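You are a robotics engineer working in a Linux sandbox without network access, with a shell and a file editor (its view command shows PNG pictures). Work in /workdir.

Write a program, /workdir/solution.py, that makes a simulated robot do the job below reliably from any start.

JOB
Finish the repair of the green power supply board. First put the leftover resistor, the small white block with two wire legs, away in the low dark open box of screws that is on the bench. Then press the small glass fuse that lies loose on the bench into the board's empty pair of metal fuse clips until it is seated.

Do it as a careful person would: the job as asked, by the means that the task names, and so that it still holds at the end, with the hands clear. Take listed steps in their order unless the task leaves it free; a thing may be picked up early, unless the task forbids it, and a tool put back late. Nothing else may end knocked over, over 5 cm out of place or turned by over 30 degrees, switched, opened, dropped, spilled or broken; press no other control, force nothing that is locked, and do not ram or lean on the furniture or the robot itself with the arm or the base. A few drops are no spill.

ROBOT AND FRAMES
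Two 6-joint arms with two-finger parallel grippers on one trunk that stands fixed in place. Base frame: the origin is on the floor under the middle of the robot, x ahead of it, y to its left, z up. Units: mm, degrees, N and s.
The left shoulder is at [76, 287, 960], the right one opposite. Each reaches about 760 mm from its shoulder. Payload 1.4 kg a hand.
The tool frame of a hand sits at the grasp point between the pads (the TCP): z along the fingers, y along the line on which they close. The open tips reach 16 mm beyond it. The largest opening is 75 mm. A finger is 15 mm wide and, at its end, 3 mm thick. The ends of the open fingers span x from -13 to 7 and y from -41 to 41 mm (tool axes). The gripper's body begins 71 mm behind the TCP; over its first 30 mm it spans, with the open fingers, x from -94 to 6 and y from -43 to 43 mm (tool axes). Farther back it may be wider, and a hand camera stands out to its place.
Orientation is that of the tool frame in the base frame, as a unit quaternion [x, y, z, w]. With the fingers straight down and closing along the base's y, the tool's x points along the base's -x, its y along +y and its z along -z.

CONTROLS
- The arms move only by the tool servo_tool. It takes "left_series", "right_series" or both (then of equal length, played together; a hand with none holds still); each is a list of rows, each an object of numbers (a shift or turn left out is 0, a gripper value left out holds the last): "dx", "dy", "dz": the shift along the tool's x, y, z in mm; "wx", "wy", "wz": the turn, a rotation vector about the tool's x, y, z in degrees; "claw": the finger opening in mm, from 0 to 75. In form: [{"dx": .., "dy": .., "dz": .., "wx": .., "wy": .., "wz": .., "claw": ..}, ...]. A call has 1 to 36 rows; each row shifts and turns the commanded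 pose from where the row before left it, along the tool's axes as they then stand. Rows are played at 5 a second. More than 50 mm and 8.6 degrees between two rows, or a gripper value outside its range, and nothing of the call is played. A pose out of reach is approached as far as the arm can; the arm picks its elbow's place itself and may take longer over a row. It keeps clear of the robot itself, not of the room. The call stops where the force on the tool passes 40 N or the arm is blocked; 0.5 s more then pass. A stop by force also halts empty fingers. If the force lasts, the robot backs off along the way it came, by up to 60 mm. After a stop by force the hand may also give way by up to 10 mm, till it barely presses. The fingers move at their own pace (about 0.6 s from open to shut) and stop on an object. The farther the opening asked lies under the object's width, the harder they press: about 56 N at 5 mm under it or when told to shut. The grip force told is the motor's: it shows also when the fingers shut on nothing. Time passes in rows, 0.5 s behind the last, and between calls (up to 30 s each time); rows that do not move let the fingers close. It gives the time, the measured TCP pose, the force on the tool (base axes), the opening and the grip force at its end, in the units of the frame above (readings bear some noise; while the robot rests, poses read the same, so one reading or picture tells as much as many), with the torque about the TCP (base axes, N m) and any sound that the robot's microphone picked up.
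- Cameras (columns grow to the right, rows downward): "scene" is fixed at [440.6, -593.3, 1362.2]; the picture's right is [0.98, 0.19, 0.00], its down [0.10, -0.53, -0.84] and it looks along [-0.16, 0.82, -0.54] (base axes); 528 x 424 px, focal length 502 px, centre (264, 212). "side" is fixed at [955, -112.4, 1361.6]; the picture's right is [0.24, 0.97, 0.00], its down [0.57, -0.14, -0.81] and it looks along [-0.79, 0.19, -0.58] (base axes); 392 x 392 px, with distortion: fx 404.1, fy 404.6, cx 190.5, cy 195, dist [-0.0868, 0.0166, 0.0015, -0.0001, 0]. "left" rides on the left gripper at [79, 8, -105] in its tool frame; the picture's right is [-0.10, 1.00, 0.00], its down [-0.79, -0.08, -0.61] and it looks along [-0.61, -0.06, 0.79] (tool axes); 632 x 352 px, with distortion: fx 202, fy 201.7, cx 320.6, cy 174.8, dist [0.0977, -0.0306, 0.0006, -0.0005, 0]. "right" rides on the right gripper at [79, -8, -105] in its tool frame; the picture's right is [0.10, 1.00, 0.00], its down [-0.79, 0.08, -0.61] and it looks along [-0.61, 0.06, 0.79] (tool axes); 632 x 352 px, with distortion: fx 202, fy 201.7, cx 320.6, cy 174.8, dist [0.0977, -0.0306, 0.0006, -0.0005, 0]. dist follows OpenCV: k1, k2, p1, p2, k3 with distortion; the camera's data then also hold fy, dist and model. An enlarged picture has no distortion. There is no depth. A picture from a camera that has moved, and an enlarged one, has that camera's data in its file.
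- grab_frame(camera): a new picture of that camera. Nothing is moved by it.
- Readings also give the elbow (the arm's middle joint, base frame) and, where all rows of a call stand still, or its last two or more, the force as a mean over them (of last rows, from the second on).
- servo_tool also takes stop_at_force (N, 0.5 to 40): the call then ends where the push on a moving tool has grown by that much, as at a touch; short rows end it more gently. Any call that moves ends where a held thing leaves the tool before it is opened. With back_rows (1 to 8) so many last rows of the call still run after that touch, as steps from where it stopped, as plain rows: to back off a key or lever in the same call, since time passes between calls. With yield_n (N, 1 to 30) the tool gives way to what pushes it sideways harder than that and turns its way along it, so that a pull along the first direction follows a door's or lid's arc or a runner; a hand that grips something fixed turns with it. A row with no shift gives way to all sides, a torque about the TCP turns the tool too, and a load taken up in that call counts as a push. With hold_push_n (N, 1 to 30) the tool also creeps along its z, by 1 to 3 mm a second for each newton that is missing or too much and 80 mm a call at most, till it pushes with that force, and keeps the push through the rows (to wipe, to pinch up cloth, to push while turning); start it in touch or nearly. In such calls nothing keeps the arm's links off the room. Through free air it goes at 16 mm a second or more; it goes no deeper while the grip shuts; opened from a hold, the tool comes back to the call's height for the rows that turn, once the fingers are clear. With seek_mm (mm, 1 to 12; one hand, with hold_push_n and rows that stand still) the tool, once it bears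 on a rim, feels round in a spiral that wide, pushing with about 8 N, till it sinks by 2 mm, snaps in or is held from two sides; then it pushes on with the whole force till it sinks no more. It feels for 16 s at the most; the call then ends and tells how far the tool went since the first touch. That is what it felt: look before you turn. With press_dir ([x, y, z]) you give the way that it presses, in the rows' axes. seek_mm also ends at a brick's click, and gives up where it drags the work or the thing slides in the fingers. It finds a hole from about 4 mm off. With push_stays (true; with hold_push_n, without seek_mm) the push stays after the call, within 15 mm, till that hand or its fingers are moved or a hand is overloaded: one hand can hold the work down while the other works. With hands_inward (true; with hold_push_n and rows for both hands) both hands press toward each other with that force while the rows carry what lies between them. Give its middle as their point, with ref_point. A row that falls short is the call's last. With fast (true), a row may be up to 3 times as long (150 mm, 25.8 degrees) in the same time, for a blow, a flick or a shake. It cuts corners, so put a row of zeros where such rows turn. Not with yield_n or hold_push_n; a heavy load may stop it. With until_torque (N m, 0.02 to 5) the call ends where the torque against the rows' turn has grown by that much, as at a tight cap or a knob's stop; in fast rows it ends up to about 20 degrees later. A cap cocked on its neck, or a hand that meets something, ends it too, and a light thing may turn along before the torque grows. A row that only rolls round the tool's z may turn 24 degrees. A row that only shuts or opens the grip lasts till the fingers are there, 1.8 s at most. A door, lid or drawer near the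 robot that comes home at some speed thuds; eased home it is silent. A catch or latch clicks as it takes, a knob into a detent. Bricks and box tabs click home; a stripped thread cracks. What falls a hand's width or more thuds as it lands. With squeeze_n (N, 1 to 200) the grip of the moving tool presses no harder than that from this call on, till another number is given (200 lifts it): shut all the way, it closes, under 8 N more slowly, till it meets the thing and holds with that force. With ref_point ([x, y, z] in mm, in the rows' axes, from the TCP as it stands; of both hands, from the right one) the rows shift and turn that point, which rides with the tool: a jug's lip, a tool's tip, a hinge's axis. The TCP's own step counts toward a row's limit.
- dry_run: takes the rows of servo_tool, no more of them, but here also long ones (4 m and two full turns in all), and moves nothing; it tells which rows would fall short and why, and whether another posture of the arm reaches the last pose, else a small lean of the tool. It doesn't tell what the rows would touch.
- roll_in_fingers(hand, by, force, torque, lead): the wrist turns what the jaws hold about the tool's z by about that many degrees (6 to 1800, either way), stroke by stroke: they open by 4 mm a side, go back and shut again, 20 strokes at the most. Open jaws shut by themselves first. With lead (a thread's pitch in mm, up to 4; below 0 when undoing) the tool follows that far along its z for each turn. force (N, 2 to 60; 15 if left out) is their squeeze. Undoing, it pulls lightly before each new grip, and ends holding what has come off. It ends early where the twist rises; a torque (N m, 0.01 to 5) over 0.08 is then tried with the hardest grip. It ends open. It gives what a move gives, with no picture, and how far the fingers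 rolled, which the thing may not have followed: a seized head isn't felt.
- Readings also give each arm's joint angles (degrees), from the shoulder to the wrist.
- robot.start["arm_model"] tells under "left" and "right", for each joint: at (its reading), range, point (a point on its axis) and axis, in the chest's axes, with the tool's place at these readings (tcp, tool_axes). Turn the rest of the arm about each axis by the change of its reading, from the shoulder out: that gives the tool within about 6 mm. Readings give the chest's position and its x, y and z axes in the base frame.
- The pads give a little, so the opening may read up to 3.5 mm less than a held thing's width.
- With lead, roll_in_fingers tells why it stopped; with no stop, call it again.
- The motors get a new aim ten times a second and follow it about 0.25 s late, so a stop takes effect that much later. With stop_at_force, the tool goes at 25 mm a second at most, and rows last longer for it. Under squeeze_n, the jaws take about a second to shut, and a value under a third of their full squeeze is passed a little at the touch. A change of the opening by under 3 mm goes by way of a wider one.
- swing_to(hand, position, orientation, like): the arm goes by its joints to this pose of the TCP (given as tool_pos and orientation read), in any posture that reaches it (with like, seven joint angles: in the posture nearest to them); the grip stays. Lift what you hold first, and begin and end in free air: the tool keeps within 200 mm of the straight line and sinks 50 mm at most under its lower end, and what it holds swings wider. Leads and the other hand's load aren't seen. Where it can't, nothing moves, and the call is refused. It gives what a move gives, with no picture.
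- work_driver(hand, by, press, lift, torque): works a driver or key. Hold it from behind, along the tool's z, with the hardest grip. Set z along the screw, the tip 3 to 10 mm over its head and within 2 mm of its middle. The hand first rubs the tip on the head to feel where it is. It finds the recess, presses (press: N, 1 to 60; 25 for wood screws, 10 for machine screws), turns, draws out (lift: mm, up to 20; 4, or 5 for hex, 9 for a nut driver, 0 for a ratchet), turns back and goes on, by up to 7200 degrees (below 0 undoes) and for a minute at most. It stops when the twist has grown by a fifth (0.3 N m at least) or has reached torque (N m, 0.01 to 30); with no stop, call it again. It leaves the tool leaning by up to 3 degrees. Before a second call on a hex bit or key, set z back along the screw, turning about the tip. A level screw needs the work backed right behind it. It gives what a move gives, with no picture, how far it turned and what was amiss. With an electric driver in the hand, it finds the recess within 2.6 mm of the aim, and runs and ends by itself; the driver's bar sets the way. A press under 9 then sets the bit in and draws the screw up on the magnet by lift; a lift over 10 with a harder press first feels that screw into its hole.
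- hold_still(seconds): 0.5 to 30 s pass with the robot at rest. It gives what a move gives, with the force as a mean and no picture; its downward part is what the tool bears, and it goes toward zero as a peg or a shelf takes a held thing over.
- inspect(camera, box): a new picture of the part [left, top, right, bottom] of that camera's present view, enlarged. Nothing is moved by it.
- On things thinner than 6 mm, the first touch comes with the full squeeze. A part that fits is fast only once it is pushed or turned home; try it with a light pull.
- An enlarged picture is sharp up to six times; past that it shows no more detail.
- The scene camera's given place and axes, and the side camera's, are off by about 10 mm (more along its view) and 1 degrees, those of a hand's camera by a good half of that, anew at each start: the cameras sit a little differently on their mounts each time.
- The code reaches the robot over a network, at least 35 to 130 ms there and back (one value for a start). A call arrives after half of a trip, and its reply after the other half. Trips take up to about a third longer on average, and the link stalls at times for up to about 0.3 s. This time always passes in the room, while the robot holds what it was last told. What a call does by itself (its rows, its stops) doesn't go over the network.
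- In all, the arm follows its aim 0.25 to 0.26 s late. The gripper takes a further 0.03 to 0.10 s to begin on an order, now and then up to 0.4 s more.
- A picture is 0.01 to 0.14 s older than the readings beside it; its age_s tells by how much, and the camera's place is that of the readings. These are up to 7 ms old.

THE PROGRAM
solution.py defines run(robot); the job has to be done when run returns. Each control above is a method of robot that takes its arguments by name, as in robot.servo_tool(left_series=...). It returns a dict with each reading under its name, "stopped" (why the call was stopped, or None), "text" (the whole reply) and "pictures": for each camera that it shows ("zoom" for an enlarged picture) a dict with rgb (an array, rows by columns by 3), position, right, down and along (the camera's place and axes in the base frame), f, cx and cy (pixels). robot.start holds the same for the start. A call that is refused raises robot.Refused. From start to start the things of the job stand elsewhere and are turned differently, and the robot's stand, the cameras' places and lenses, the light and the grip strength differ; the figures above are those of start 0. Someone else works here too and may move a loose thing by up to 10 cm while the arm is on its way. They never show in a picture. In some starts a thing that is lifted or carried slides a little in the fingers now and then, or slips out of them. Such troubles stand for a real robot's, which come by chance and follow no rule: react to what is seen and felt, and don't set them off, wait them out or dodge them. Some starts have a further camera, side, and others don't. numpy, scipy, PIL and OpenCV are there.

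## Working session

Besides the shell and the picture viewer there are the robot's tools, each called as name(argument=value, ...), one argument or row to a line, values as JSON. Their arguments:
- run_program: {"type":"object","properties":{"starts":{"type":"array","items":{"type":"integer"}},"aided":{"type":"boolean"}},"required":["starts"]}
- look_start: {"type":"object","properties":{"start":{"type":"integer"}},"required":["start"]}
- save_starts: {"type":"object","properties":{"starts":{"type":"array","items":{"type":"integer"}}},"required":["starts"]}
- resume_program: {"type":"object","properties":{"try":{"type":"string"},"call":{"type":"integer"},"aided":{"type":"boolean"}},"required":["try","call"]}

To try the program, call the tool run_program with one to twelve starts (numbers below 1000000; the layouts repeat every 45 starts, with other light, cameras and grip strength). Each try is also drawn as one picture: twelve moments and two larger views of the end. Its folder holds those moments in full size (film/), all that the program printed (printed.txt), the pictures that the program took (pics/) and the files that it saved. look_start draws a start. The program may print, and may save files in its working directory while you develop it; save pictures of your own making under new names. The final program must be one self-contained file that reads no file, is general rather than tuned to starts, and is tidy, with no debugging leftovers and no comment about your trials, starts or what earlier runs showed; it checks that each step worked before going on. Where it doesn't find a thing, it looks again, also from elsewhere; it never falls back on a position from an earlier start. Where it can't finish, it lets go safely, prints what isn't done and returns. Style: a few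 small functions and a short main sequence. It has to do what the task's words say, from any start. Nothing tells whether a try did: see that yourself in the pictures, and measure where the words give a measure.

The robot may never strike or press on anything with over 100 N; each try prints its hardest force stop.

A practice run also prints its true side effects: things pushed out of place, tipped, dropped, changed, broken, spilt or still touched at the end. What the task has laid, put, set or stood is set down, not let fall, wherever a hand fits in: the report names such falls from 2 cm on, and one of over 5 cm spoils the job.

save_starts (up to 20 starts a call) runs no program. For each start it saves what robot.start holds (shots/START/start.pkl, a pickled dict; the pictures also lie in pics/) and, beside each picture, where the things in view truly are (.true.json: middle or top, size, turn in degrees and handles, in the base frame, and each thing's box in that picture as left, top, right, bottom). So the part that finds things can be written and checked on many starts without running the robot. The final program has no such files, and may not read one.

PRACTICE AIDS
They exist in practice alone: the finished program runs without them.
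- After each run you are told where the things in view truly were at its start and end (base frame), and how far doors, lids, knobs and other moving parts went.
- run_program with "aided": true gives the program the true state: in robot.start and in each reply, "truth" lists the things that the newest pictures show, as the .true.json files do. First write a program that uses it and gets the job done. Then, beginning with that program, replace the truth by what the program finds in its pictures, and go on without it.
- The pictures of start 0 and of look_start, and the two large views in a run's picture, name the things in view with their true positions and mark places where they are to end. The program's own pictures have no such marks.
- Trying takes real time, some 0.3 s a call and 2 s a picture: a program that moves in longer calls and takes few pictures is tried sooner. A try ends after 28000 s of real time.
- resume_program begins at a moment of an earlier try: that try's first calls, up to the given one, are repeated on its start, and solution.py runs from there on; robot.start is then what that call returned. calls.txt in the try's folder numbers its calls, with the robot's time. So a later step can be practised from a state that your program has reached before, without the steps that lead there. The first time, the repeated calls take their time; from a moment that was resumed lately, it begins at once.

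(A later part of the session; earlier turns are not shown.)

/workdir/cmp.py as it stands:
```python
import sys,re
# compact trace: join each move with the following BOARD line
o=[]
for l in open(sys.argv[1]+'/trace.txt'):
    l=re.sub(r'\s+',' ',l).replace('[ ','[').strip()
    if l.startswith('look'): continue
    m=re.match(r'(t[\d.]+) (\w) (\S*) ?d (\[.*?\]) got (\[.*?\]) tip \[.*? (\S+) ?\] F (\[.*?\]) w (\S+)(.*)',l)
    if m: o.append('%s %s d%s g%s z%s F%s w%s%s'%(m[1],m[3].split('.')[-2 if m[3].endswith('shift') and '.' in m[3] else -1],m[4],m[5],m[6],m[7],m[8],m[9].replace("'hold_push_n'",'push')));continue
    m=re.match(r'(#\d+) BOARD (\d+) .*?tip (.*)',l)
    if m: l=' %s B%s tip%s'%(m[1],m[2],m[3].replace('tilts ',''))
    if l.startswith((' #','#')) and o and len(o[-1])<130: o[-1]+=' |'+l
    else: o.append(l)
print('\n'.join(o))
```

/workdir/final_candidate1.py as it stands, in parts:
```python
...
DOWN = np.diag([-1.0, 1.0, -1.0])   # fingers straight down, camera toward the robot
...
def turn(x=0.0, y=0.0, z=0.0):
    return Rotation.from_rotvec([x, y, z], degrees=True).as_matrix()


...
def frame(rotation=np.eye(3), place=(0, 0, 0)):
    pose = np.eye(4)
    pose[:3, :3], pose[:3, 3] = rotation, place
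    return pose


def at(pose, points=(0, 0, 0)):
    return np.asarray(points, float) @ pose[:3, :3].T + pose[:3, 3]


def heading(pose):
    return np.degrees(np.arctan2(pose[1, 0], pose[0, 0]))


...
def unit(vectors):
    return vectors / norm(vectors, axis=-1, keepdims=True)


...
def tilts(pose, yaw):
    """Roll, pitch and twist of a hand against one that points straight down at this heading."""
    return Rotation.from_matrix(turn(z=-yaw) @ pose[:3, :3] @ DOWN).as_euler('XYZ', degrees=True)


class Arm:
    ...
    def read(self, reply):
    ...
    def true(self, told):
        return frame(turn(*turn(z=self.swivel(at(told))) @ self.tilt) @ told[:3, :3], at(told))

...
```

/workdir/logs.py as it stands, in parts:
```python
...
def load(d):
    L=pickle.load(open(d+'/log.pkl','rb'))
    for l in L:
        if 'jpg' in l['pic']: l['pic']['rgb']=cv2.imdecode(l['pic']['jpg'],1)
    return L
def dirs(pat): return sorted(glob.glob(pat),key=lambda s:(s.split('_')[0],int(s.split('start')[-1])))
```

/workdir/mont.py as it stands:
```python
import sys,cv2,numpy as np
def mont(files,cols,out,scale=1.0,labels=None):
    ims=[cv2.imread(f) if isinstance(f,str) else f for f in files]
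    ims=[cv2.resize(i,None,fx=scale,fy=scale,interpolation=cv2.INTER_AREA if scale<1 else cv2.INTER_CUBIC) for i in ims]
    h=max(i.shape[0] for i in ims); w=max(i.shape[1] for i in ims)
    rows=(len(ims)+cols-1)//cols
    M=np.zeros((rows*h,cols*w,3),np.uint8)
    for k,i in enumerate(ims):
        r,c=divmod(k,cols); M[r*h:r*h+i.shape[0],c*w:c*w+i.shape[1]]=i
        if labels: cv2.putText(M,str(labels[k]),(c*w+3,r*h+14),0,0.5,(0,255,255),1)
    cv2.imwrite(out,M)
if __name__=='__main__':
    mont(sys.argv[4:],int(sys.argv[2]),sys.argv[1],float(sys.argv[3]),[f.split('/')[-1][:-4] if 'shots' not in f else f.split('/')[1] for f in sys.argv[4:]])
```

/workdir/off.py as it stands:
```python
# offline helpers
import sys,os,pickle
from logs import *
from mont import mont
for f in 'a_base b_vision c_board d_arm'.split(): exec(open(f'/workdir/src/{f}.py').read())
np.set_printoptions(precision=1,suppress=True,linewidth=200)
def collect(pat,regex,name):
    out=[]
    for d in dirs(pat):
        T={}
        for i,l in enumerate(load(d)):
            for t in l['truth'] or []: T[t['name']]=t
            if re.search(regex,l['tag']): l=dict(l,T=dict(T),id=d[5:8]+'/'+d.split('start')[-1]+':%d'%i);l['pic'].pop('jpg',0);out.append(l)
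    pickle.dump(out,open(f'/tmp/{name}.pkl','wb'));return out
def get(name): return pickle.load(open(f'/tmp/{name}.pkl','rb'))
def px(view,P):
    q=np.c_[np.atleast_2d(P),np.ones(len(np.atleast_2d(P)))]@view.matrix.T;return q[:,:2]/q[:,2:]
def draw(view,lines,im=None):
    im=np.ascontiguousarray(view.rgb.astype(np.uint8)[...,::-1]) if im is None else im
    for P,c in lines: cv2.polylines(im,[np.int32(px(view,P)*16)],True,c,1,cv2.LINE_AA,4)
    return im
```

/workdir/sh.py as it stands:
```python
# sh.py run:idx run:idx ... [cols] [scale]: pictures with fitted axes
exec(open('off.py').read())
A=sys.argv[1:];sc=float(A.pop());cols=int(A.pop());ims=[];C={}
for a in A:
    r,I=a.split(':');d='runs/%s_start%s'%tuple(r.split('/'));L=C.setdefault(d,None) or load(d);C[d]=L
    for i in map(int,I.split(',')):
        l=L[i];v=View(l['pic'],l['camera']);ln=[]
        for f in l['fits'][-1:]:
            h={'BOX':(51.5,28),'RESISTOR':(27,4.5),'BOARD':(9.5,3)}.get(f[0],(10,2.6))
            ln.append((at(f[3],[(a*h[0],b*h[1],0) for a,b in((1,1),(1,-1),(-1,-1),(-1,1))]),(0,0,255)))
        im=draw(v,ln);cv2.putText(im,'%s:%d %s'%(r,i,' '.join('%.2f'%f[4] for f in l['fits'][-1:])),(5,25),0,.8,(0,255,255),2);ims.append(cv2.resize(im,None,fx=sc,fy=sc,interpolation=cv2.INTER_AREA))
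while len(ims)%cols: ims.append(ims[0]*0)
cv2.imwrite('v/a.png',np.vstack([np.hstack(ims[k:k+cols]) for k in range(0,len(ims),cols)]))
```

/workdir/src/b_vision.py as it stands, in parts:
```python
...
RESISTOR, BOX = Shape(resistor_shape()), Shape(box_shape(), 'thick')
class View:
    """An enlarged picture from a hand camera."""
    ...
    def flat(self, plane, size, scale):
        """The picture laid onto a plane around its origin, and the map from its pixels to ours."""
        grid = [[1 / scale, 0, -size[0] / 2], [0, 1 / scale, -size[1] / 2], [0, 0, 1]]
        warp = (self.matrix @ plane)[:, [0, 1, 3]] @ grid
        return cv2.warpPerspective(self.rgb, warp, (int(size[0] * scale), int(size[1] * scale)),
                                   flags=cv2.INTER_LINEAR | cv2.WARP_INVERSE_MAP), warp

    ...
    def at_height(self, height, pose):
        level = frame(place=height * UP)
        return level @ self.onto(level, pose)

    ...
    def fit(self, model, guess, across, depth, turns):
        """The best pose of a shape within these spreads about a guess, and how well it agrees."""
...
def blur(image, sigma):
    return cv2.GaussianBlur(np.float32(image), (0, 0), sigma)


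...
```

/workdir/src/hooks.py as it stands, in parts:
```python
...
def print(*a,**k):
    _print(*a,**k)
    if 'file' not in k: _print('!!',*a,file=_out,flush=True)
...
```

View /workdir/v/a.png

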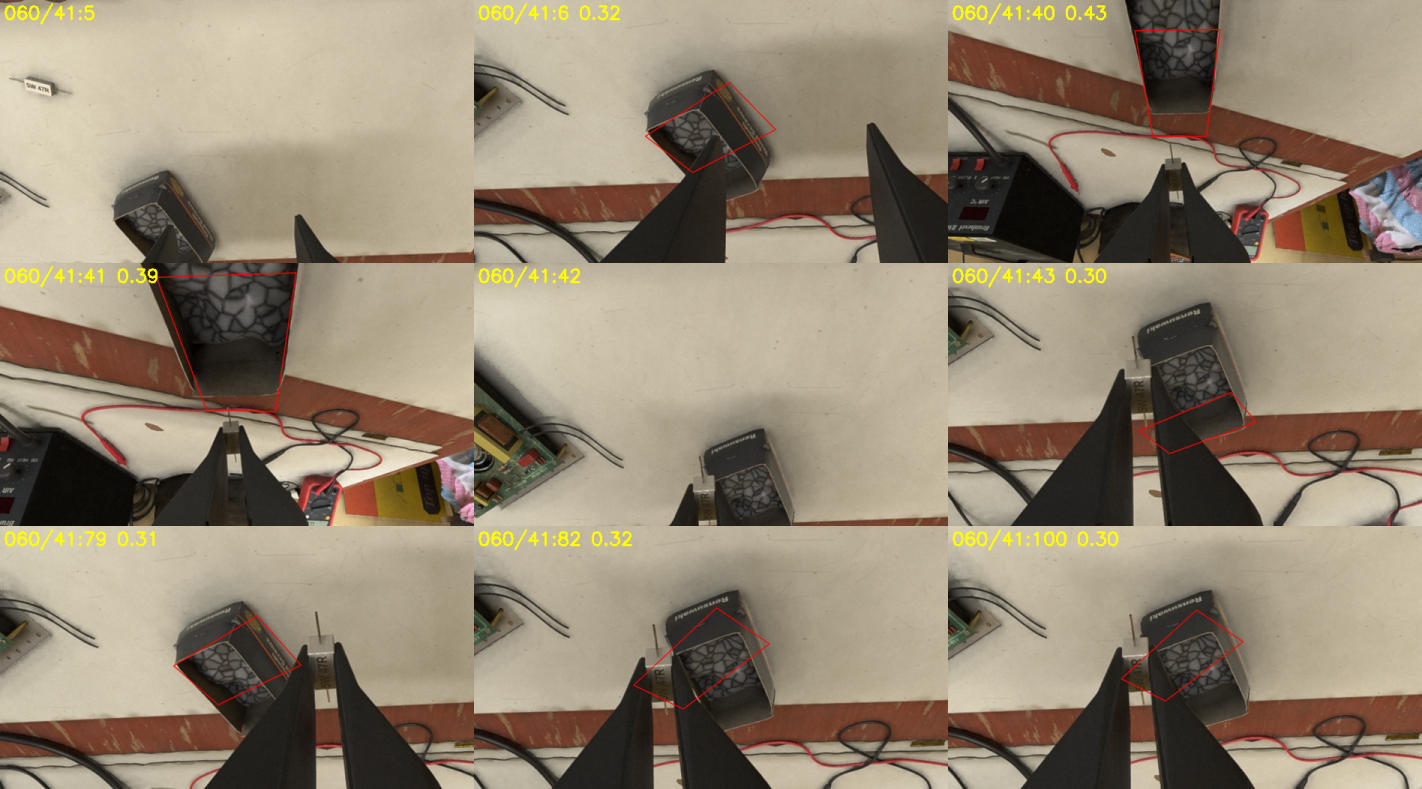

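```bash
cd /workdir; cat logs.py; cat > bx.py <<'E'
exec(open('off.py').read())
rows=[]
for pat in sys.argv[1:]:
  for d in dirs(pat):
    T={};L=load(d);out=[]
    for i,l in enumerate(L):
        for t in l['truth'] or []: T[t['name']]=t
        B=[f for f in l['fits'] if f[0]=='BOX']
        if not B: continue
        f=max(B,key=lambda f:f[4])
        if len(B)>1 and f[4]<.5: continue
        tb=[t for n,t in T.items() if 'screws' in n]
        if not tb: continue
        c=np.array(tb[0]['centre']);v_eye=at(l['camera']);p=at(f[3])
        proj=v_eye+(p-v_eye)*(v_eye[2]-832)/(v_eye[2]-p[2])
        o=unit(c[:2]-[76,287]);yaw=heading(l['pose']@frame(DOWN))
        out.append('%d%s m%.2f raw%+.0f z%+.0f pr%+.0f t%+.0f L%.0f'%(i,'F' if len(B)>1 else '',f[4],(p-c)[:2]@o,p[2]-832,(proj-c)[:2]@o,np.degrees(f[3][:2,2]@o),-tilts(l['pose'],yaw)[1]))
    if out: print(d[5:],'r%.0f'%norm(c[:2]-[76,287]),' | '.join(out[:4]+out[4:][-1:]))
E
python bx.py 'runs/056_*' 'runs/057_*' 'runs/058_*' 'runs/060_*'
```

```text
import pickle,glob,cv2,re,numpy as np
def load(d):
    L=pickle.load(open(d+'/log.pkl','rb'))
    for l in L:
        if 'jpg' in l['pic']: l['pic']['rgb']=cv2.imdecode(l['pic']['jpg'],1)
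    return L
def dirs(pat): return sorted(glob.glob(pat),key=lambda s:(s.split('_')[0],int(s.split('start')[-1])))
056_start45 r386 2F m0.69 raw-2 z+4 pr+0 t+3 L0 | 30 m0.60 raw+8 z-8 pr+3 t-4 L16 | 31 m0.57 raw+6 z-6 pr+2 t+4 L15 | 32 m0.56 raw+6 z-6 pr+2 t+3 L15 | 41 m0.53 raw+3 z+1 pr+4 t+4 L15
056_start46 r513 2F m0.58 raw-9 z-7 pr-15 t+4 L1 | 31 m0.61 raw-13 z-1 pr-13 t+3 L20 | 32 m0.65 raw-1 z-2 pr-2 t+6 L17 | 33 m0.67 raw-1 z-2 pr-2 t+6 L17 | 53 m0.52 raw-1 z+2 pr+1 t+4 L18
056_start47 r332 2F m0.70 raw+5 z-7 pr+3 t-3 L0 | 34 m0.50 raw+5 z-4 pr+4 t-3 L16 | 35 m0.54 raw+3 z-4 pr+3 t-1 L15 | 36 m0.53 raw+3 z-3 pr+3 t-1 L15 | 45 m0.53 raw+1 z+3 pr+1 t-7 L15
056_start48 r463 5F m0.72 raw+15 z-6 pr+11 t-6 L9 | 33 m0.53 raw+14 z+0 pr+14 t-7 L16 | 34 m0.54 raw+7 z-1 pr+6 t-1 L14 | 35 m0.53 raw+8 z+1 pr+8 t-6 L14 | 43 m0.54 raw+4 z+4 pr+7 t-1 L14
056_start49 r376 2F m0.69 raw+6 z+4 pr+8 t+1 L0 | 31 m0.58 raw+11 z-4 pr+9 t-6 L16 | 32 m0.56 raw+6 z-6 pr+2 t+6 L16 | 33 m0.56 raw+6 z-5 pr+2 t+6 L16 | 42 m0.54 raw+4 z+3 pr+7 t-4 L15
056_start57 r478 2F m0.59 raw+2 z-5 pr-3 t-1 L0 | 29 m0.70 raw+0 z-5 pr-3 t+0 L16 | 30 m0.60 raw-3 z-1 pr-4 t+4 L15 | 31 m0.60 raw-3 z-1 pr-4 t+4 L15 | 41 m0.60 raw+3 z-3 pr-0 t+1 L15
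056_start61 r370 2F m0.69 raw-4 z+1 pr-3 t+1 L1 | 30 m0.58 raw+2 z-8 pr-3 t-3 L16 | 31 m0.57 raw+0 z-8 pr-6 t+7 L16 | 32 m0.57 raw-0 z-7 pr-5 t+7 L16 | 41 m0.53 raw+1 z-0 pr+1 t+3 L15
056_start68 r456 2F m0.59 raw-6 z-5 pr-10 t+1 L0 | 30 m0.68 raw-1 z-6 pr-5 t+2 L16 | 31 m0.56 raw-2 z-6 pr-6 t+8 L16 | 32 m0.54 raw-2 z-6 pr-7 t+8 L16 | 42 m0.50 raw+1 z-3 pr-2 t+2 L15
056_start70 r419 2F m0.56 raw+1 z+2 pr+3 t-2 L0 | 32 m0.62 raw-1 z-3 pr-2 t-5 L14 | 33 m0.56 raw-0 z-4 pr-2 t+4 L15 | 34 m0.56 raw-0 z-5 pr-2 t+3 L15 | 44 m0.54 raw+1 z-0 pr+1 t+5 L15
056_start75 r441 2F m0.62 raw+3 z+6 pr+8 t+2 L0 | 35 m0.50 raw+10 z-5 pr+7 t-7 L16 | 36 m0.51 raw+4 z-1 pr+3 t+4 L15 | 37 m0.52 raw+3 z-0 pr+3 t+5 L15 | 46 m0.51 raw+4 z-0 pr+4 t+2 L15
056_start79 r432 5F m0.70 raw+9 z-9 pr+4 t-5 L9 | 39 m0.57 raw+6 z-4 pr+3 t-4 L16 | 40 m0.53 raw+1 z-0 pr+0 t+7 L16 | 41 m0.53 raw+2 z-4 pr-0 t+6 L16 | 50 m0.57 raw+6 z-1 pr+5 t-2 L15
056_start83 r475 2F m0.50 raw+9 z-4 pr+6 t-0 L0 | 5F m0.70 raw+5 z+3 pr+7 t-0 L9 | 38 m0.45 raw+8 z-4 pr+5 t-5 L16 | 39 m0.60 raw+6 z-2 pr+5 t-2 L14 | 48 m0.50 raw+4 z+2 pr+7 t+0 L13
057_start90 r386 2F m0.70 raw-1 z+5 pr+1 t+4 L-0 | 31 m0.60 raw+7 z-8 pr+3 t-3 L16 | 32 m0.54 raw+4 z-6 pr+0 t+2 L16 | 33 m0.54 raw+4 z-6 pr+0 t+2 L16 | 42 m0.54 raw+3 z+0 pr+4 t+1 L16
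057_start91 r513 3F m0.58 raw-9 z-7 pr-15 t+4 L0 | 31 m0.57 raw-14 z-5 pr-15 t+4 L19 | 32 m0.60 raw-3 z-5 pr-4 t+5 L17 | 33 m0.65 raw-2 z-3 pr-3 t+7 L17 | 42 m0.50 raw+1 z-4 pr-1 t-4 L17
057_start96 r398 2F m0.67 raw+13 z-5 pr+10 t-5 L1 | 30 m0.66 raw+10 z-1 pr+10 t-2 L15 | 31 m0.55 raw+6 z+0 pr+6 t-5 L15 | 32 m0.56 raw+6 z+1 pr+6 t-5 L15 | 41 m0.58 raw+5 z-2 pr+5 t+5 L15
057_start97 r290 11F m0.68 raw+2 z-1 pr+2 t+1 L0 | 39 m0.65 raw+6 z+2 pr+7 t+1 L15 | 40 m0.61 raw+7 z-2 pr+5 t-6 L16 | 41 m0.56 raw+3 z-1 pr+2 t+5 L16 | 50 m0.58 raw+4 z+2 pr+5 t-1 L16
057_start102 r478 2F m0.63 raw+2 z-4 pr-2 t-2 L-0 | 30 m0.67 raw+1 z-5 pr-2 t+0 L16 | 31 m0.56 raw-0 z-1 pr-1 t+0 L14 | 32 m0.59 raw-0 z-1 pr-1 t+0 L14 | 41 m0.56 raw-1 z+2 pr+1 t+4 L14
057_start103 r491 5F m0.66 raw+8 z-16 pr-4 t-4 L9 | 38 m0.67 raw-4 z-7 pr-5 t+4 L15 | 39 m0.56 raw-6 z-3 pr-7 t+5 L15 | 40 m0.56 raw-6 z-3 pr-6 t+5 L15 | 46 m0.56 raw-3 z+1 pr-3 t+6 L15
057_start109 r471 2F m0.54 raw-6 z+5 pr-3 t+4 L0 | 5F m0.72 raw+6 z+1 pr+7 t+3 L9 | 34 m0.61 raw-1 z+1 pr-1 t+4 L16 | 35 m0.57 raw+1 z-2 pr-0 t-4 L14 | 44 m0.54 raw-1 z+0 pr-1 t-3 L14
057_start113 r456 2F m0.61 raw-7 z-5 pr-11 t+2 L0 | 35 m0.69 raw+0 z-10 pr-6 t+2 L16 | 36 m0.64 raw-1 z-5 pr-5 t+3 L16 | 37 m0.62 raw-1 z-5 pr-5 t+2 L16 | 46 m0.57 raw+6 z-9 pr-4 t-0 L15
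057_start115 r419 2F m0.64 raw+4 z-1 pr+3 t-1 L0 | 32 m0.62 raw+0 z-2 pr-1 t+2 L14 | 33 m0.56 raw+1 z-2 pr-0 t+3 L15 | 34 m0.57 raw+0 z-2 pr-0 t+3 L15 | 44 m0.52 raw-0 z+0 pr-0 t+5 L16
057_start120 r441 2F m0.65 raw+6 z+7 pr+11 t+1 L0 | 35 m0.60 raw+9 z-0 pr+9 t-1 L16 | 36 m0.55 raw+8 z-8 pr+3 t+1 L15 | 37 m0.58 raw+7 z-6 pr+3 t+2 L15 | 46 m0.59 raw+7 z-0 pr+7 t-4 L15
057_start122 r470 2F m0.62 raw-3 z-14 pr-14 t-1 L0 | 30 m0.62 raw-2 z-8 pr-6 t-2 L16 | 31 m0.52 raw-0 z-6 pr-4 t-0 L15 | 32 m0.52 raw+0 z-6 pr-3 t-0 L15 | 41 m0.56 raw+1 z-2 pr-1 t+2 L15
057_start124 r432 5F m0.70 raw+9 z-9 pr+4 t-5 L9 | 40 m0.58 raw+7 z-7 pr+3 t-6 L16 | 41 m0.54 raw+5 z-6 pr-0 t+3 L16 | 42 m0.56 raw+5 z-6 pr-0 t+4 L16 | 50 m0.56 raw+5 z-1 pr+4 t+0 L15
058_start109 r471 3F m0.55 raw-25 z+20 pr-9 t+1 L-0 | 6F m0.73 raw+6 z-0 pr+6 t+1 L9 | 34 m0.60 raw+0 z-4 pr-1 t+1 L16 | 35 m0.63 raw-0 z-0 pr-1 t-1 L14 | 45 m0.56 raw-1 z+1 pr-1 t-4 L15
058_start135 r386 3F m0.69 raw-2 z+5 pr+0 t+4 L0 | 31 m0.60 raw+7 z-8 pr+3 t-3 L16 | 32 m0.52 raw+3 z-5 pr+0 t+8 L16 | 33 m0.49 raw-2 z+17 pr+9 t-7 L16 | 42 m0.51 raw+4 z-0 pr+4 t+3 L15
058_start137 r332 3F m0.70 raw+6 z-6 pr+4 t-4 L1 | 36 m0.62 raw+3 z-6 pr+3 t+1 L15 | 37 m0.52 raw+2 z-7 pr+3 t+4 L15 | 38 m0.53 raw+2 z-7 pr+3 t+4 L15 | 47 m0.55 raw+2 z+6 pr+2 t-2 L15
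058_start140 r436 7F m0.67 raw+3 z-6 pr-2 t-1 L-0 | 35 m0.60 raw+6 z+0 pr+6 t+0 L16 | 36 m0.55 raw+6 z-4 pr+3 t+0 L16 | 37 m0.54 raw+6 z-5 pr+2 t+1 L16 | 46 m0.54 raw+3 z+2 pr+5 t-0 L16
058_start143 r473 6F m0.69 raw+15 z-14 pr+5 t-7 L9 | 40 m0.62 raw+4 z-2 pr+4 t-1 L17 | 41 m0.56 raw+3 z-3 pr+2 t-1 L15 | 42 m0.59 raw+2 z-4 pr+0 t+4 L15 | 50 m0.60 raw+3 z-0 pr+3 t+3 L15
058_start146 r369 3F m0.75 raw+0 z-8 pr-3 t-0 L1 | 31 m0.62 raw+5 z-2 pr+5 t-1 L15 | 32 m0.59 raw+5 z-6 pr+5 t+7 L15 | 33 m0.57 raw+5 z-6 pr+5 t+7 L15 | 41 m0.60 raw+2 z-1 pr+2 t-4 L15
058_start150 r512 6F m0.65 raw+9 z+0 pr+9 t-0 L9 | 42 m0.53 raw+11 z-1 pr+11 t-4 L18 | 43 m0.51 raw+7 z+2 pr+8 t-7 L18 | 44 m0.51 raw+9 z+0 pr+9 t+4 L18 | 50 m0.53 raw+5 z+3 pr+6 t-7 L17
058_start153 r388 3F m0.70 raw+2 z-12 pr-5 t-1 L0 | 37 m0.62 raw-2 z+1 pr-1 t+4 L15 | 38 m0.66 raw+1 z-3 pr-2 t+3 L16 | 39 m0.65 raw+1 z-3 pr-2 t+4 L16 | 48 m0.60 raw+2 z-2 pr-1 t+3 L16
058_start156 r467 6F m0.70 raw+13 z+7 pr+18 t-2 L9 | 54 m0.65 raw+33 z+21 pr+45 t-5 L17 | 55 m0.41 raw+20 z+1 pr+21 t+6 L16 | 56 m0.53 raw+20 z-1 pr+20 t+6 L16 | 69 m0.55 raw+8 z-4 pr+5 t-7 L14
058_start161 r531 6F m0.58 raw-9 z+7 pr-2 t+3 L9 | 34 m0.62 raw+3 z-4 pr+0 t+2 L26 | 35 m0.60 raw+4 z-3 pr+1 t-2 L21 | 36 m0.60 raw+4 z-3 pr+1 t-3 L21 | 43 m0.57 raw-1 z+3 pr+3 t+0 L20
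058_start164 r498 3F m0.55 raw+3 z+3 pr+6 t+1 L0 | 6F m0.65 raw+7 z-9 pr-1 t-1 L9 | 40 m0.62 raw+6 z-4 pr+4 t-2 L19 | 41 m0.56 raw+5 z-4 pr+3 t+2 L17 | 48 m0.60 raw+4 z+1 pr+5 t+3 L17
058_start170 r431 3F m0.73 raw-0 z-13 pr-9 t-0 L0 | 36 m0.69 raw-1 z-10 pr-7 t-1 L16 | 37 m0.64 raw+0 z-7 pr-6 t+3 L15 | 38 m0.64 raw-0 z-6 pr-5 t+4 L15 | 47 m0.62 raw+2 z-5 pr-4 t+4 L15
060_start41 r537 6F m0.59 raw+10 z+7 pr+17 t+1 L9 | 40 m0.43 raw+41 z+13 pr+53 t-6 L31 | 41 m0.39 raw+41 z+3 pr+45 t-0 L34 | 58F m0.52 raw+15 z-3 pr+12 t+3 L8 | 97F m0.54 raw+15 z-3 pr+12 t+3 L8
060_start86 r537 6F m0.60 raw+10 z+9 pr+20 t+1 L9 | 41 m0.46 raw+40 z+11 pr+51 t-3 L31 | 42 m0.41 raw+38 z+4 pr+43 t+2 L33 | 43 m0.41 raw+38 z+3 pr+41 t+2 L33 | 69 m0.54 raw+6 z+14 pr+31 t-3 L27
060_start87 r534 6F m0.65 raw+1 z-5 pr-3 t-2 L9 | 35 m0.50 raw+4 z-2 pr+3 t-2 L26 | 36 m0.59 raw+2 z-3 pr-1 t+6 L23 | 37 m0.60 raw+1 z-3 pr-1 t+6 L23 | 42 m0.56 raw-1 z+5 pr+6 t+3 L21
```

```bash
cd /workdir; cat land.py | head -30; ls runs/058_start156; cat > bx2.py <<'E'
exec(open('off.py').read())
from multiprocessing import Pool
def work(d):
    T={};L=load(d);out=[]
    for i,l in enumerate(L):
        for t in l['truth'] or []: T[t['name']]=t
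        B=[f for f in l['fits'] if f[0]=='BOX']
        if len(B)!=1: continue
        f=B[0];tb=[t for n,t in T.items() if 'screws' in n]
        if not tb: continue
        c=np.array(tb[0]['centre']);v=View(l['pic'],l['camera']);o=unit(c[:2]-[76,287])
        g=frame(turn(z=heading(f[3])),(c[0],c[1],832))
        r=[v.fit(BOX,g,*a) for a in((25,20,(6,6,8)),(25,20,(4,4,8)),(15,15,(3,3,8)))]
        out.append([i,l['pose'][2,3]-832,f[4],(at(f[3])-c)[:2]@o,(at(v.at_height(832,f[3]))-c)[:2]@o]+[x for p,m in r for x in(m,(at(p)-c)[:2]@o,p[2,3]-832)])
    return d,np.array(out)
if __name__=='__main__':
  with Pool(os.cpu_count()) as P:
    R=P.map(work,[d for p in sys.argv[1:] for d in dirs(p)])
  pickle.dump(R,open('/tmp/bx2.pkl','wb'))
  for d,a in R:
    if len(a)<4: continue
    b=a[2:]
    print(d[5:],'n',len(a),'old m%.2f raw %+.0f±%.1f pr %+.0f±%.1f'%(b[:,2].min(),b[:,3].mean(),b[:,3].std(),b[:,4].mean(),b[:,4].std()),*['| m%.2f raw %+.0f±%.1f z %+.0f±%.1f'%(b[:,k].min(),b[:,k+1].mean(),b[:,k+1].std(),b[:,k+2].mean(),b[:,k+2].std()) for k in(5,8,11)])
E
nproc; time OMP_NUM_THREADS=1 python bx2.py 'runs/056_*' 'runs/058_*' 'runs/060_*'
```

```text
exec(open('off.py').read())
from multiprocessing import Pool
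def one(d):
    try: L=pickle.load(open(d+'/log.pkl','rb'))
    except: return ''
    def V(i):
        l=L[i];l['pic']['rgb']=cv2.imdecode(l['pic']['jpg'],1);return View(l['pic'],l['camera'])
    I=[i for i,l in enumerate(L) if l['cam']=='right' and l['held'] is not None]
    if not I: return ''
    P=[i for i,l in enumerate(L) if i>I[0] and l['held'] is None]
    if not P: return ''
    i=P[0];r=i-1;rel=inv(L[r]['fits'][-1][3])@L[r]['pose']
    sg=np.sign((rel@frame(DOWN))[0,0]);tip=at(rel,TIP)
    h0=at(rel@L[I[0]]['held']);h1=at(rel@L[r]['held'])
    # board pose nearest in time to the picture after release
    j=[k for k in range(i,i+3) if L[k]['fits'] and L[k]['fits'][-1][0]=='BOARD'][0];b=L[j]['fits'][-1][3]
    v=V(i);pl=b@frame(place=(0,0,4.6));p,m=v.fit(GLASS,pl,6,0,(0,8,5));q=at(v.onto(pl,p))
    M=[k for k in I if L[k]['fits'] and L[k]['fits'][-1][0]=='GLASS'];dep=[]
    for k in (M[0],M[-1]):
        v=V(k);g=L[k]['pose']@L[k]['held'];p2,m2=v.fit(GLASS,g,4,10,(0,6,2));dep.append(at(inv(L[k]['pose'])@p2))
    t=[t['tilt'] for t in L[i]['truth'] if 'fuse' in t['name']]
    return '%-12s tip %s lean %.0f | pred pick %.1f meas %.1f z %.1f y %.1f | landed %.1f (%.2f) tilt %s | held0 %s held1 %s free %s'%(d[5:],tip*(sg,1,1),-tilts(rel,0 if sg>0 else 180)[1],h0[0]*sg,h1[0]*sg,h1[2],h1[1],q[0]*sg,m,t,at(L[I[0]]['held'])[::2],at(L[r]['held'])[::2],dep[-1][::2])
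print('\n'.join(filter(None,Pool(2).map(one,dirs(sys.argv[1])))))
calls.txt
film
film.png
log.pkl
pics
printed.txt
solution.py
trace.txt
2
056_start45 n 12 old m0.53 raw +5±1.3 pr +3±0.7 | m0.53 raw +5±1.3 z -2±1.8 | m0.52 raw +5±1.3 z -2±1.8 | m0.52 raw +5±1.3 z -2±2.0
056_start46 n 20 old m0.30 raw -1±2.5 pr -2±2.3 | m0.51 raw -1±5.5 z -2±5.9 | m0.51 raw -1±5.6 z -2±5.9 | m0.48 raw -1±4.1 z -2±6.7
056_start47 n 12 old m0.53 raw +1±1.0 pr +1±0.9 | m0.52 raw +1±0.8 z +2±2.2 | m0.52 raw +2±0.7 z +2±2.1 | m0.52 raw +2±0.7 z +2±1.9
056_start48 n 11 old m0.52 raw +5±1.7 pr +7±0.4 | m0.52 raw +5±1.5 z +2±1.7 | m0.52 raw +5±1.4 z +3±1.6 | m0.52 raw +5±1.3 z +3±1.6
056_start49 n 12 old m0.54 raw +5±1.5 pr +6±1.3 | m0.54 raw +5±1.6 z +1±2.1 | m0.53 raw +5±1.4 z +1±1.7 | m0.49 raw +5±1.7 z +1±1.5
056_start57 n 13 old m0.57 raw +2±1.6 pr -0±1.2 | m0.56 raw +2±1.7 z -2±0.9 | m0.56 raw +2±0.6 z -3±1.0 | m0.54 raw +2±0.7 z -3±1.1
056_start61 n 12 old m0.53 raw +2±1.0 pr -0±1.7 | m0.53 raw +2±0.8 z -2±2.2 | m0.52 raw +2±0.9 z -2±0.9 | m0.51 raw +2±0.7 z -2±1.4
056_start68 n 13 old m0.50 raw +0±1.5 pr -4±1.8 | m0.50 raw +0±1.7 z -4±1.8 | m0.48 raw +1±1.1 z -4±1.7 | m0.48 raw +2±1.4 z -5±1.9
056_start70 n 13 old m0.54 raw +1±0.4 pr +0±0.9 | m0.53 raw +1±0.4 z -1±1.6 | m0.49 raw +0±1.1 z -1±2.5 | m0.48 raw +0±1.1 z -1±2.2
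056_start75 n 12 old m0.51 raw +5±0.9 pr +6±1.4 | m0.51 raw +5±0.9 z +1±1.0 | m0.46 raw +5±1.0 z +1±2.3 | m0.48 raw +5±0.8 z +1±1.5
056_start79 n 12 old m0.53 raw +4±1.6 pr +3±1.6 | m0.53 raw +4±1.5 z -2±0.9 | m0.52 raw +5±1.3 z -2±1.7 | m0.52 raw +5±0.7 z -2±1.9
056_start83 n 11 old m0.50 raw +3±0.9 pr +4±1.6 | m0.50 raw +3±0.8 z +1±1.5 | m0.49 raw +3±0.8 z +2±1.5 | m0.48 raw +3±0.7 z +2±1.7
058_start109 n 12 old m0.56 raw -0±0.9 pr -0±0.3 | m0.56 raw -0±0.8 z +0±0.9 | m0.55 raw -0±0.5 z -0±0.5 | m0.55 raw -0±0.5 z -0±0.8
058_start135 n 12 old m0.49 raw +3±2.1 pr +5±1.8 | m0.51 raw +4±0.7 z -0±1.6 | m0.47 raw +3±2.2 z +2±5.8 | m0.48 raw +4±0.6 z -1±1.9
058_start137 n 12 old m0.53 raw +2±0.5 pr +2±0.6 | m0.53 raw +2±0.5 z -1±2.8 | m0.52 raw +2±0.5 z -2±1.9 | m0.52 raw +2±0.5 z -3±3.8
058_start140 n 12 old m0.54 raw +5±1.2 pr +5±1.0 | m0.54 raw +5±1.1 z +0±1.6 | m0.51 raw +4±1.3 z +0±1.8 | m0.51 raw +4±1.0 z +0±1.6
058_start143 n 11 old m0.59 raw +3±0.4 pr +2±0.7 | m0.59 raw +3±0.3 z -1±1.2 | m0.56 raw +3±0.4 z -1±0.6 | m0.56 raw +3±0.4 z -1±0.7
058_start146 n 11 old m0.57 raw +4±1.1 pr +4±1.1 | m0.56 raw +4±1.1 z -2±1.5 | m0.56 raw +3±0.9 z -2±3.4 | m0.53 raw +3±0.7 z -1±0.5
058_start150 n 9 old m0.51 raw +7±1.3 pr +7±1.1 | m0.48 raw +7±0.9 z +2±1.4 | m0.46 raw +7±0.8 z +1±1.2 | m0.46 raw +7±0.9 z +1±0.8
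058_start153 n 12 old m0.57 raw +2±1.5 pr -1±0.7 | m0.57 raw +3±1.6 z -3±1.7 | m0.57 raw +3±1.7 z -3±1.8 | m0.56 raw +3±1.7 z -4±2.1
058_start156 n 13 old m0.36 raw +9±4.0 pr +9±4.1 | m0.44 raw +8±5.6 z -2±4.4 | m0.43 raw +7±5.6 z -1±4.9 | m0.42 raw +7±5.8 z -1±4.8
058_start161 n 10 old m0.57 raw +5±3.2 pr +2±0.7 | m0.56 raw +5±3.5 z -3±2.9 | m0.56 raw +5±2.9 z -2±2.5 | m0.55 raw +6±2.3 z -3±2.0
058_start164 n 9 old m0.57 raw +4±0.3 pr +4±0.7 | m0.57 raw +4±0.7 z -0±1.9 | m0.57 raw +4±0.3 z -0±1.8 | m0.57 raw +4±0.4 z +0±1.7
058_start170 n 12 old m0.59 raw +2±1.7 pr -4±0.5 | m0.59 raw +2±1.6 z -6±1.8 | m0.59 raw +2±1.9 z -6±2.2 | m0.59 raw +2±1.9 z -7±2.1
060_start41 n 5 old m0.30 raw +51±12.1 pr +60±9.8 | m0.34 raw +19±4.1 z +17±6.2 | m0.38 raw +21±2.5 z +18±7.9 | m0.33 raw +13±4.3 z +16±7.0
060_start86 n 11 old m0.38 raw +15±11.0 pr +21±10.6 | m0.37 raw +11±6.7 z +7±4.4 | m0.35 raw +9±3.3 z +8±3.5 | m0.35 raw +9±3.1 z +8±4.1
060_start87 n 8 old m0.54 raw +3±3.0 pr +3±3.2 | m0.53 raw +2±3.1 z -0±2.5 | m0.52 raw +5±2.6 z -1±1.8 | m0.52 raw +3±1.0 z +1±1.3
real	0m46.558s
user	1m21.386s
sys	0m6.014s
```

```bash
cd /workdir; python cmp.py runs/060_start86 | grep -n -A40 '#41 BOX' | grep -v '^[0-9]*-#' | cut -c1-220 | head -40; python sh.py 060/86:43,44,45,63,66,69 056/46:38,39 058/156:55,58,59,69 4 0.6
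```

```text
62:t65.4 go d[157.2 90.8 8.6] g[155.2 88.6 17.8] z920.8 F[-12.3 3.5 -3.7] w8.8 |#41 BOX 0.46 [647.5 201. 842.8] yaw 20.4 moved [21.8 5.9 10.8] tool [24. 6.1 96.4]
63-t66.8 go d[33.8 10.2 -54.4] g[33.8 9. -54.7] z866.1 F[8.2 -2.2 1.5] w8.8 |#42 BOX 0.41 [645.2 200.9 836.2] yaw 21.9 moved [-13.5 -3.1 4.2] tool [32.6 5.8 33.9]
65-t68.0 lower d[-7.7 -1.4 -8.2] g[-9.9 -0.4 -23.4] z841.7 F[14.6 -3. 1.2] w8.8 |#44 BOX 0.38 [638.1 201.9 824.6] yaw 19.3 moved [-10.8 -0.3 -7.4] tool [25.7 4.9 26.3]
66-!! Trying again, as the box is not where it was.
67-t69.0 lift d[0.6 -0.1 14. ] g[0.1 -0.6 19.2] z862.9 F[-2.7 0.5 -1.2] w8.8
68-t70.1 go d[-0.9 -1.7 36.8] g[-1.1 -0.2 39.3] z902.5 F[-2.1 0.7 -1.2] w8.8
69-t71.9 go d[-171.1 -51.2 67.5] g[-169.8 -50.9 67. ] z969.4 F[10. -2.6 3.4] w8.8 |#46 BOX 0.48 [624.7 188.3 840.8] yaw 19.2 moved [-24.3 6.3 8.8] tool [-122.3 37.2 168.3]
76-t75.4 go d[-68. 208.8 1. ] g[-66.9 206.8 0.9] z970. F[6.8 1.3 2.7] w8.8 |#49 BOX 0.24 [341.3 267.1 825.1] yaw -0.7 moved [-9.7 32.1 -6.9] tool [67.1 -92.5 159.3]
83-t79.2 go d[-2.7 -278.3 1.5] g[-3.8 -277.4 8.8] z977.2 F[-7.6 4.6 -4.3] w8.8 |#52 BOX 0.24 [349.3 -37.2 818.2] yaw -0.8 moved [-5.7 5.8 -13.8] tool [73.2 -111. 173.6]
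90-t82.3 go d[-67. 139. -7.8] g[-66.2 136.7 -9.5] z968.3 F[6.4 -2.5 2. ] w8.8 |#55 BOX 0.28 [331.4 54.1 838.9] yaw -11.5 moved [5.4 -16.9 6.9] tool [6.2 -165.9 142.4]
97-t85.0 go d[69.5 2. 2.5] g[67.8 1.6 6.7] z974.1 F[-9. 0.8 -3. ] w8.8 |#58 BOX 0.23 [340.2 71.1 838.1] yaw -1.6 moved [-11.8 -24.9 6.1] tool [70. -148.3 149.9]
```

View /workdir/v/a.png

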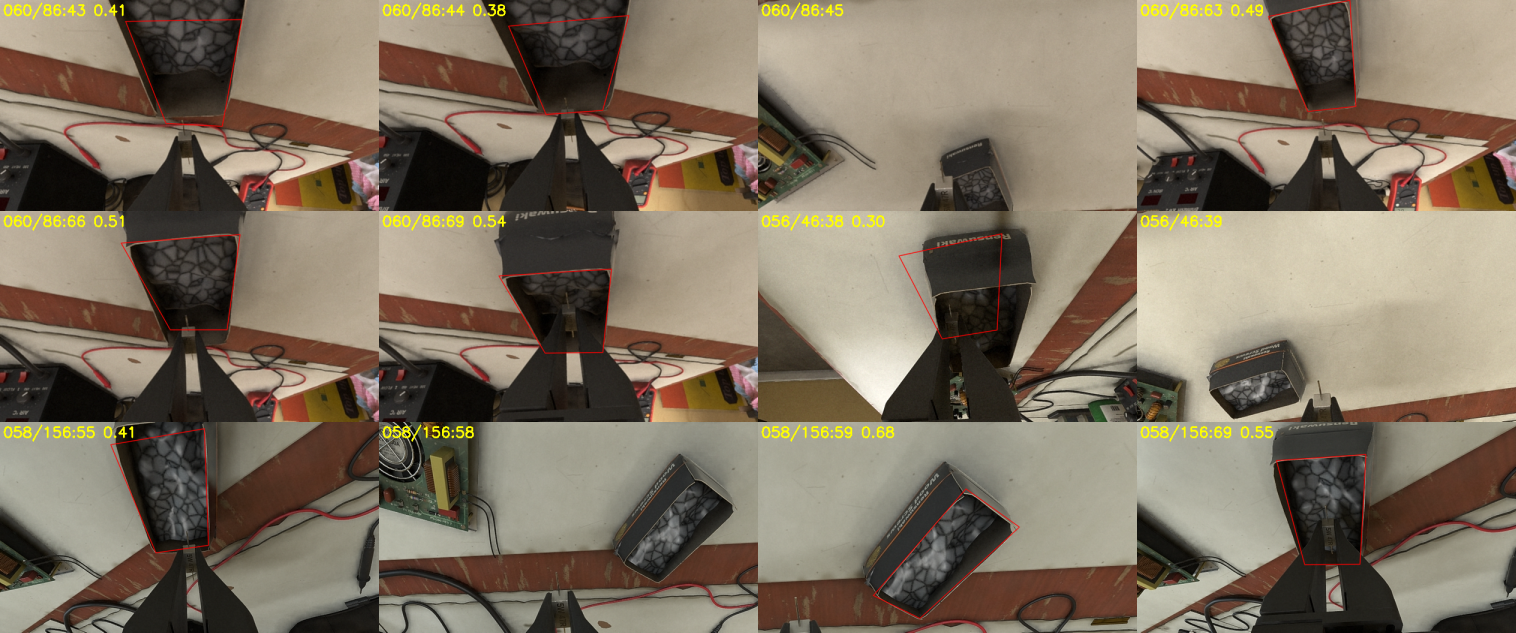

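```bash
cd /workdir; python - <<'E'
import glob,json,numpy as np
P=[]
for s in range(45):
    fs=glob.glob(f'shots/{s}/**/*scene*.true.json',recursive=True)
    if not fs: continue
    T=json.load(open(fs[0]));T=T if isinstance(T,list) else T.get('things') or list(T.values())[0]
    for t in T:
        if 'screws' in t['name']: c=t['centre'];P.append((round(np.hypot(c[0]-76,c[1]-287)),s,c[0],c[1],t['yaw']))
for p in sorted(P): print(p,end=' ')
E
python - <<'E'
import sys;sys.argv=['']
import os;os.chdir('/workdir')
exec(open('off.py').read())
R=[]
for d in dirs('runs/05[5-8]_*')+dirs('runs/060_*'):
    try:L=pickle.load(open(d+'/log.pkl','rb'))
    except: continue
    T={}
    for i,l in enumerate(L):
        for t in l['truth'] or []: T[t['name']]=t
        B=[f for f in l['fits'] if f[0]=='BOX']
        tb=[t for n,t in T.items() if 'screws' in n]
        if len(B)>1 and tb:
            f=max(B,key=lambda f:f[4]);R.append((round(float(f[4]),2),d[5:],i,round(norm(at(f[3])[:2]-tb[0]['centre'][:2]))))
print();print('false',sorted(r for r in R if r[3]>60)[-12:]);print('true',sorted(r for r in R if r[3]<=60)[:25])
E
python sh.py 060/41:44 1 0.8
```

```text
(290, 7, 365.0, 267.0, 169.0) (332, 2, 408.0, 285.0, 94.0) (340, 27, 414.0, 249.0, 136.0) (369, 11, 443.0, 247.0, -90.0) (369, 17, 443.0, 323.0, 178.0) (370, 16, 423.0, 159.0, -175.0) (376, 4, 446.0, 220.0, 145.0) (386, 0, 457.0, 226.0, -160.0) (388, 18, 464.0, 292.0, -163.0) (398, 6, 474.0, 270.0, 81.0) (405, 28, 471.0, 197.0, -95.0) (412, 36, 483.0, 224.0, -171.0) (419, 25, 492.0, 240.0, 57.0) (431, 22, 504.0, 236.0, 25.0) (431, 35, 503.0, 228.0, 13.0) (432, 34, 507.0, 322.0, -167.0) (436, 5, 506.0, 357.0, -170.0) (441, 30, 512.0, 219.0, 167.0) (444, 33, 516.0, 226.0, -22.0) (456, 23, 510.0, 147.0, -7.0) (463, 3, 539.0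, 266.0, 171.0) (467, 21, 542.0, 257.0, -34.0) (470, 32, 527.0, 153.0, 29.0) (471, 19, 543.0, 229.0, 124.0) (472, 20, 548.0, 267.0, 113.0) (473, 8, 549.0, 280.0, 64.0) (475, 38, 536.0, 167.0, -174.0) (478, 12, 532.0, 143.0, 13.0) (480, 37, 537.0, 152.0, -145.0) (482, 9, 557.0, 250.0, 56.0) (491, 13, 565.0, 244.0, -91.0) (497, 10, 573.0, 282.0, 155.0) (498, 29, 552.0, 139.0, 44.0) (499, 14, 555.0, 148.0, -8.0) (507, 24, 560.0, 135.0, -54.0) (510, 39, 585.0, 253.0, 157.0) (512, 15, 585.0, 343.0, 110.0) (513, 1, 579.0, 188.0, -82.0) (531, 26, 593.0, 167.0, -26.0) (543, 31, 576.0, 75.0, 39.0) 
false [(0.33, '056_start48', 6, 153), (0.33, '056_start70', 3, 137), (0.33, '058_start140', 8, 259), (0.33, '060_start86', 55, 300), (0.35, '060_start41', 52, 305), (0.35, '060_start41', 91, 304), (0.36, '060_start41', 73, 303), (0.38, '058_start150', 7, 284), (0.44, '058_start109', 7, 198), (0.47, '060_start86', 47, 251), (0.49, '060_start41', 44, 253), (0.52, '060_start41', 62, 257)]
true [(0.25, '060_start41', 55, 37), (0.27, '060_start41', 94, 41), (0.28, '060_start41', 76, 37), (0.29, '055_start39', 6, 44), (0.29, '060_start86', 59, 33), (0.39, '055_start39', 2, 17), (0.43, '055_start31', 2, 24), (0.44, '056_start48', 2, 10), (0.44, '060_start41', 100, 4), (0.46, '058_start143', 3, 11), (0.46, '060_start41', 101, 40), (0.47, '057_start97', 2, 6), (0.47, '060_start41', 43, 40), (0.48, '056_start79', 2, 14), (0.48, '058_start150', 3, 19), (0.48, '058_start156', 3, 15), (0.48, '060_start86', 46, 20), (0.48, '060_start86', 53, 24), (0.48, '060_start87', 3, 40), (0.49, '055_start38', 2, 9), (0.49, '057_start103', 2, 22), (0.49, '057_start124', 2, 15), (0.49, '058_start161', 3, 22), (0.5, '056_start83', 2, 9), (0.52, '060_start41', 58, 16)]
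```

View /workdir/v/a.png

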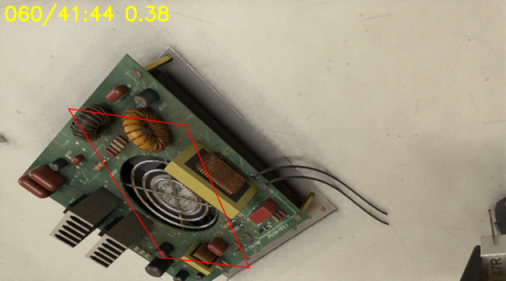

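```bash
cd /workdir; cat > bx3.py <<'E'
exec(open('off.py').read())
R=[]
for d in dirs('runs/05[5-8]_*')+dirs('runs/060_*'):
    try:L=pickle.load(open(d+'/log.pkl','rb'))
    except: continue
    T={}
    for i,l in enumerate(L):
        for t in l['truth'] or []: T[t['name']]=t
        B=[f for f in l['fits'] if f[0]=='BOX']
        tb=[t for n,t in T.items() if 'screws' in n]
        if B and tb:
            f=max(B,key=lambda f:f[4])
            if f[4]<.3: continue
            l['pic']['rgb']=cv2.imdecode(l['pic']['jpg'],1);v=View(l['pic'],l['camera'])
            r,g,b=cv2.split(np.log(blur(v.flat(f[3],(90,48),1)[0],2)+8))
            R.append((round(float((r-g).std()),3),round(float(f[4]),2),d[5:],i,len(B),round(norm(at(f[3])[:2]-tb[0]['centre'][:2]))))
print('false',sorted((r for r in R if r[5]>60),key=lambda r:-r[1])[:14]);t=sorted(r for r in R if r[5]<=60);print('true',len(t),t[len(t)//2],t[-8:])
E
python bx3.py; sed -n 1,60p src/e_things.py | head -5; cat ed.py
```

```text
false [(0.116, 0.52, '060_start41', 62, 6, 257), (0.123, 0.49, '060_start41', 44, 6, 253), (0.133, 0.47, '060_start86', 47, 6, 251), (0.181, 0.44, '058_start109', 7, 6, 198), (0.126, 0.38, '058_start150', 7, 6, 284), (0.157, 0.36, '060_start41', 73, 6, 303), (0.161, 0.35, '060_start41', 52, 6, 305), (0.155, 0.35, '060_start41', 91, 6, 304), (0.112, 0.33, '056_start45', 3, 6, 158), (0.032, 0.33, '056_start48', 6, 6, 153), (0.03, 0.33, '056_start70', 3, 6, 137), (0.045, 0.33, '058_start140', 8, 6, 259), (0.15, 0.33, '060_start86', 55, 6, 300), (0.129, 0.32, '057_start96', 3, 6, 191)]
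true 677 (0.042, 0.53, '056_start79', 41, 1, 3) [(0.075, 0.64, '056_start46', 44, 1, 2), (0.112, 0.41, '060_start86', 43, 1, 41), (0.113, 0.41, '060_start86', 42, 1, 41), (0.14, 0.39, '060_start41', 41, 1, 44), (0.154, 0.36, '058_start156', 57, 1, 17), (0.173, 0.49, '060_start41', 63, 1, 41), (0.174, 0.46, '060_start86', 41, 1, 43), (0.185, 0.43, '060_start41', 40, 1, 44)]
# ---------------------------------------------------------------- the things

class Thing:
    """Something on the bench, with the pose at which the hand's camera saw it last (None once it is lost)."""
    VIEWPOINTS = [(0, 0), (70, 70), (70, -70), (0, 140), (0, -140), (-70, 0)]
def sub(f,*pairs):
    f='/workdir/src/'+f;s=open(f).read()
    for a,b in zip(pairs[::2],pairs[1::2]):
        assert s.count(a)==1,(f,a,s.count(a)); s=s.replace(a,b)
    open(f,'w').write(s)
```

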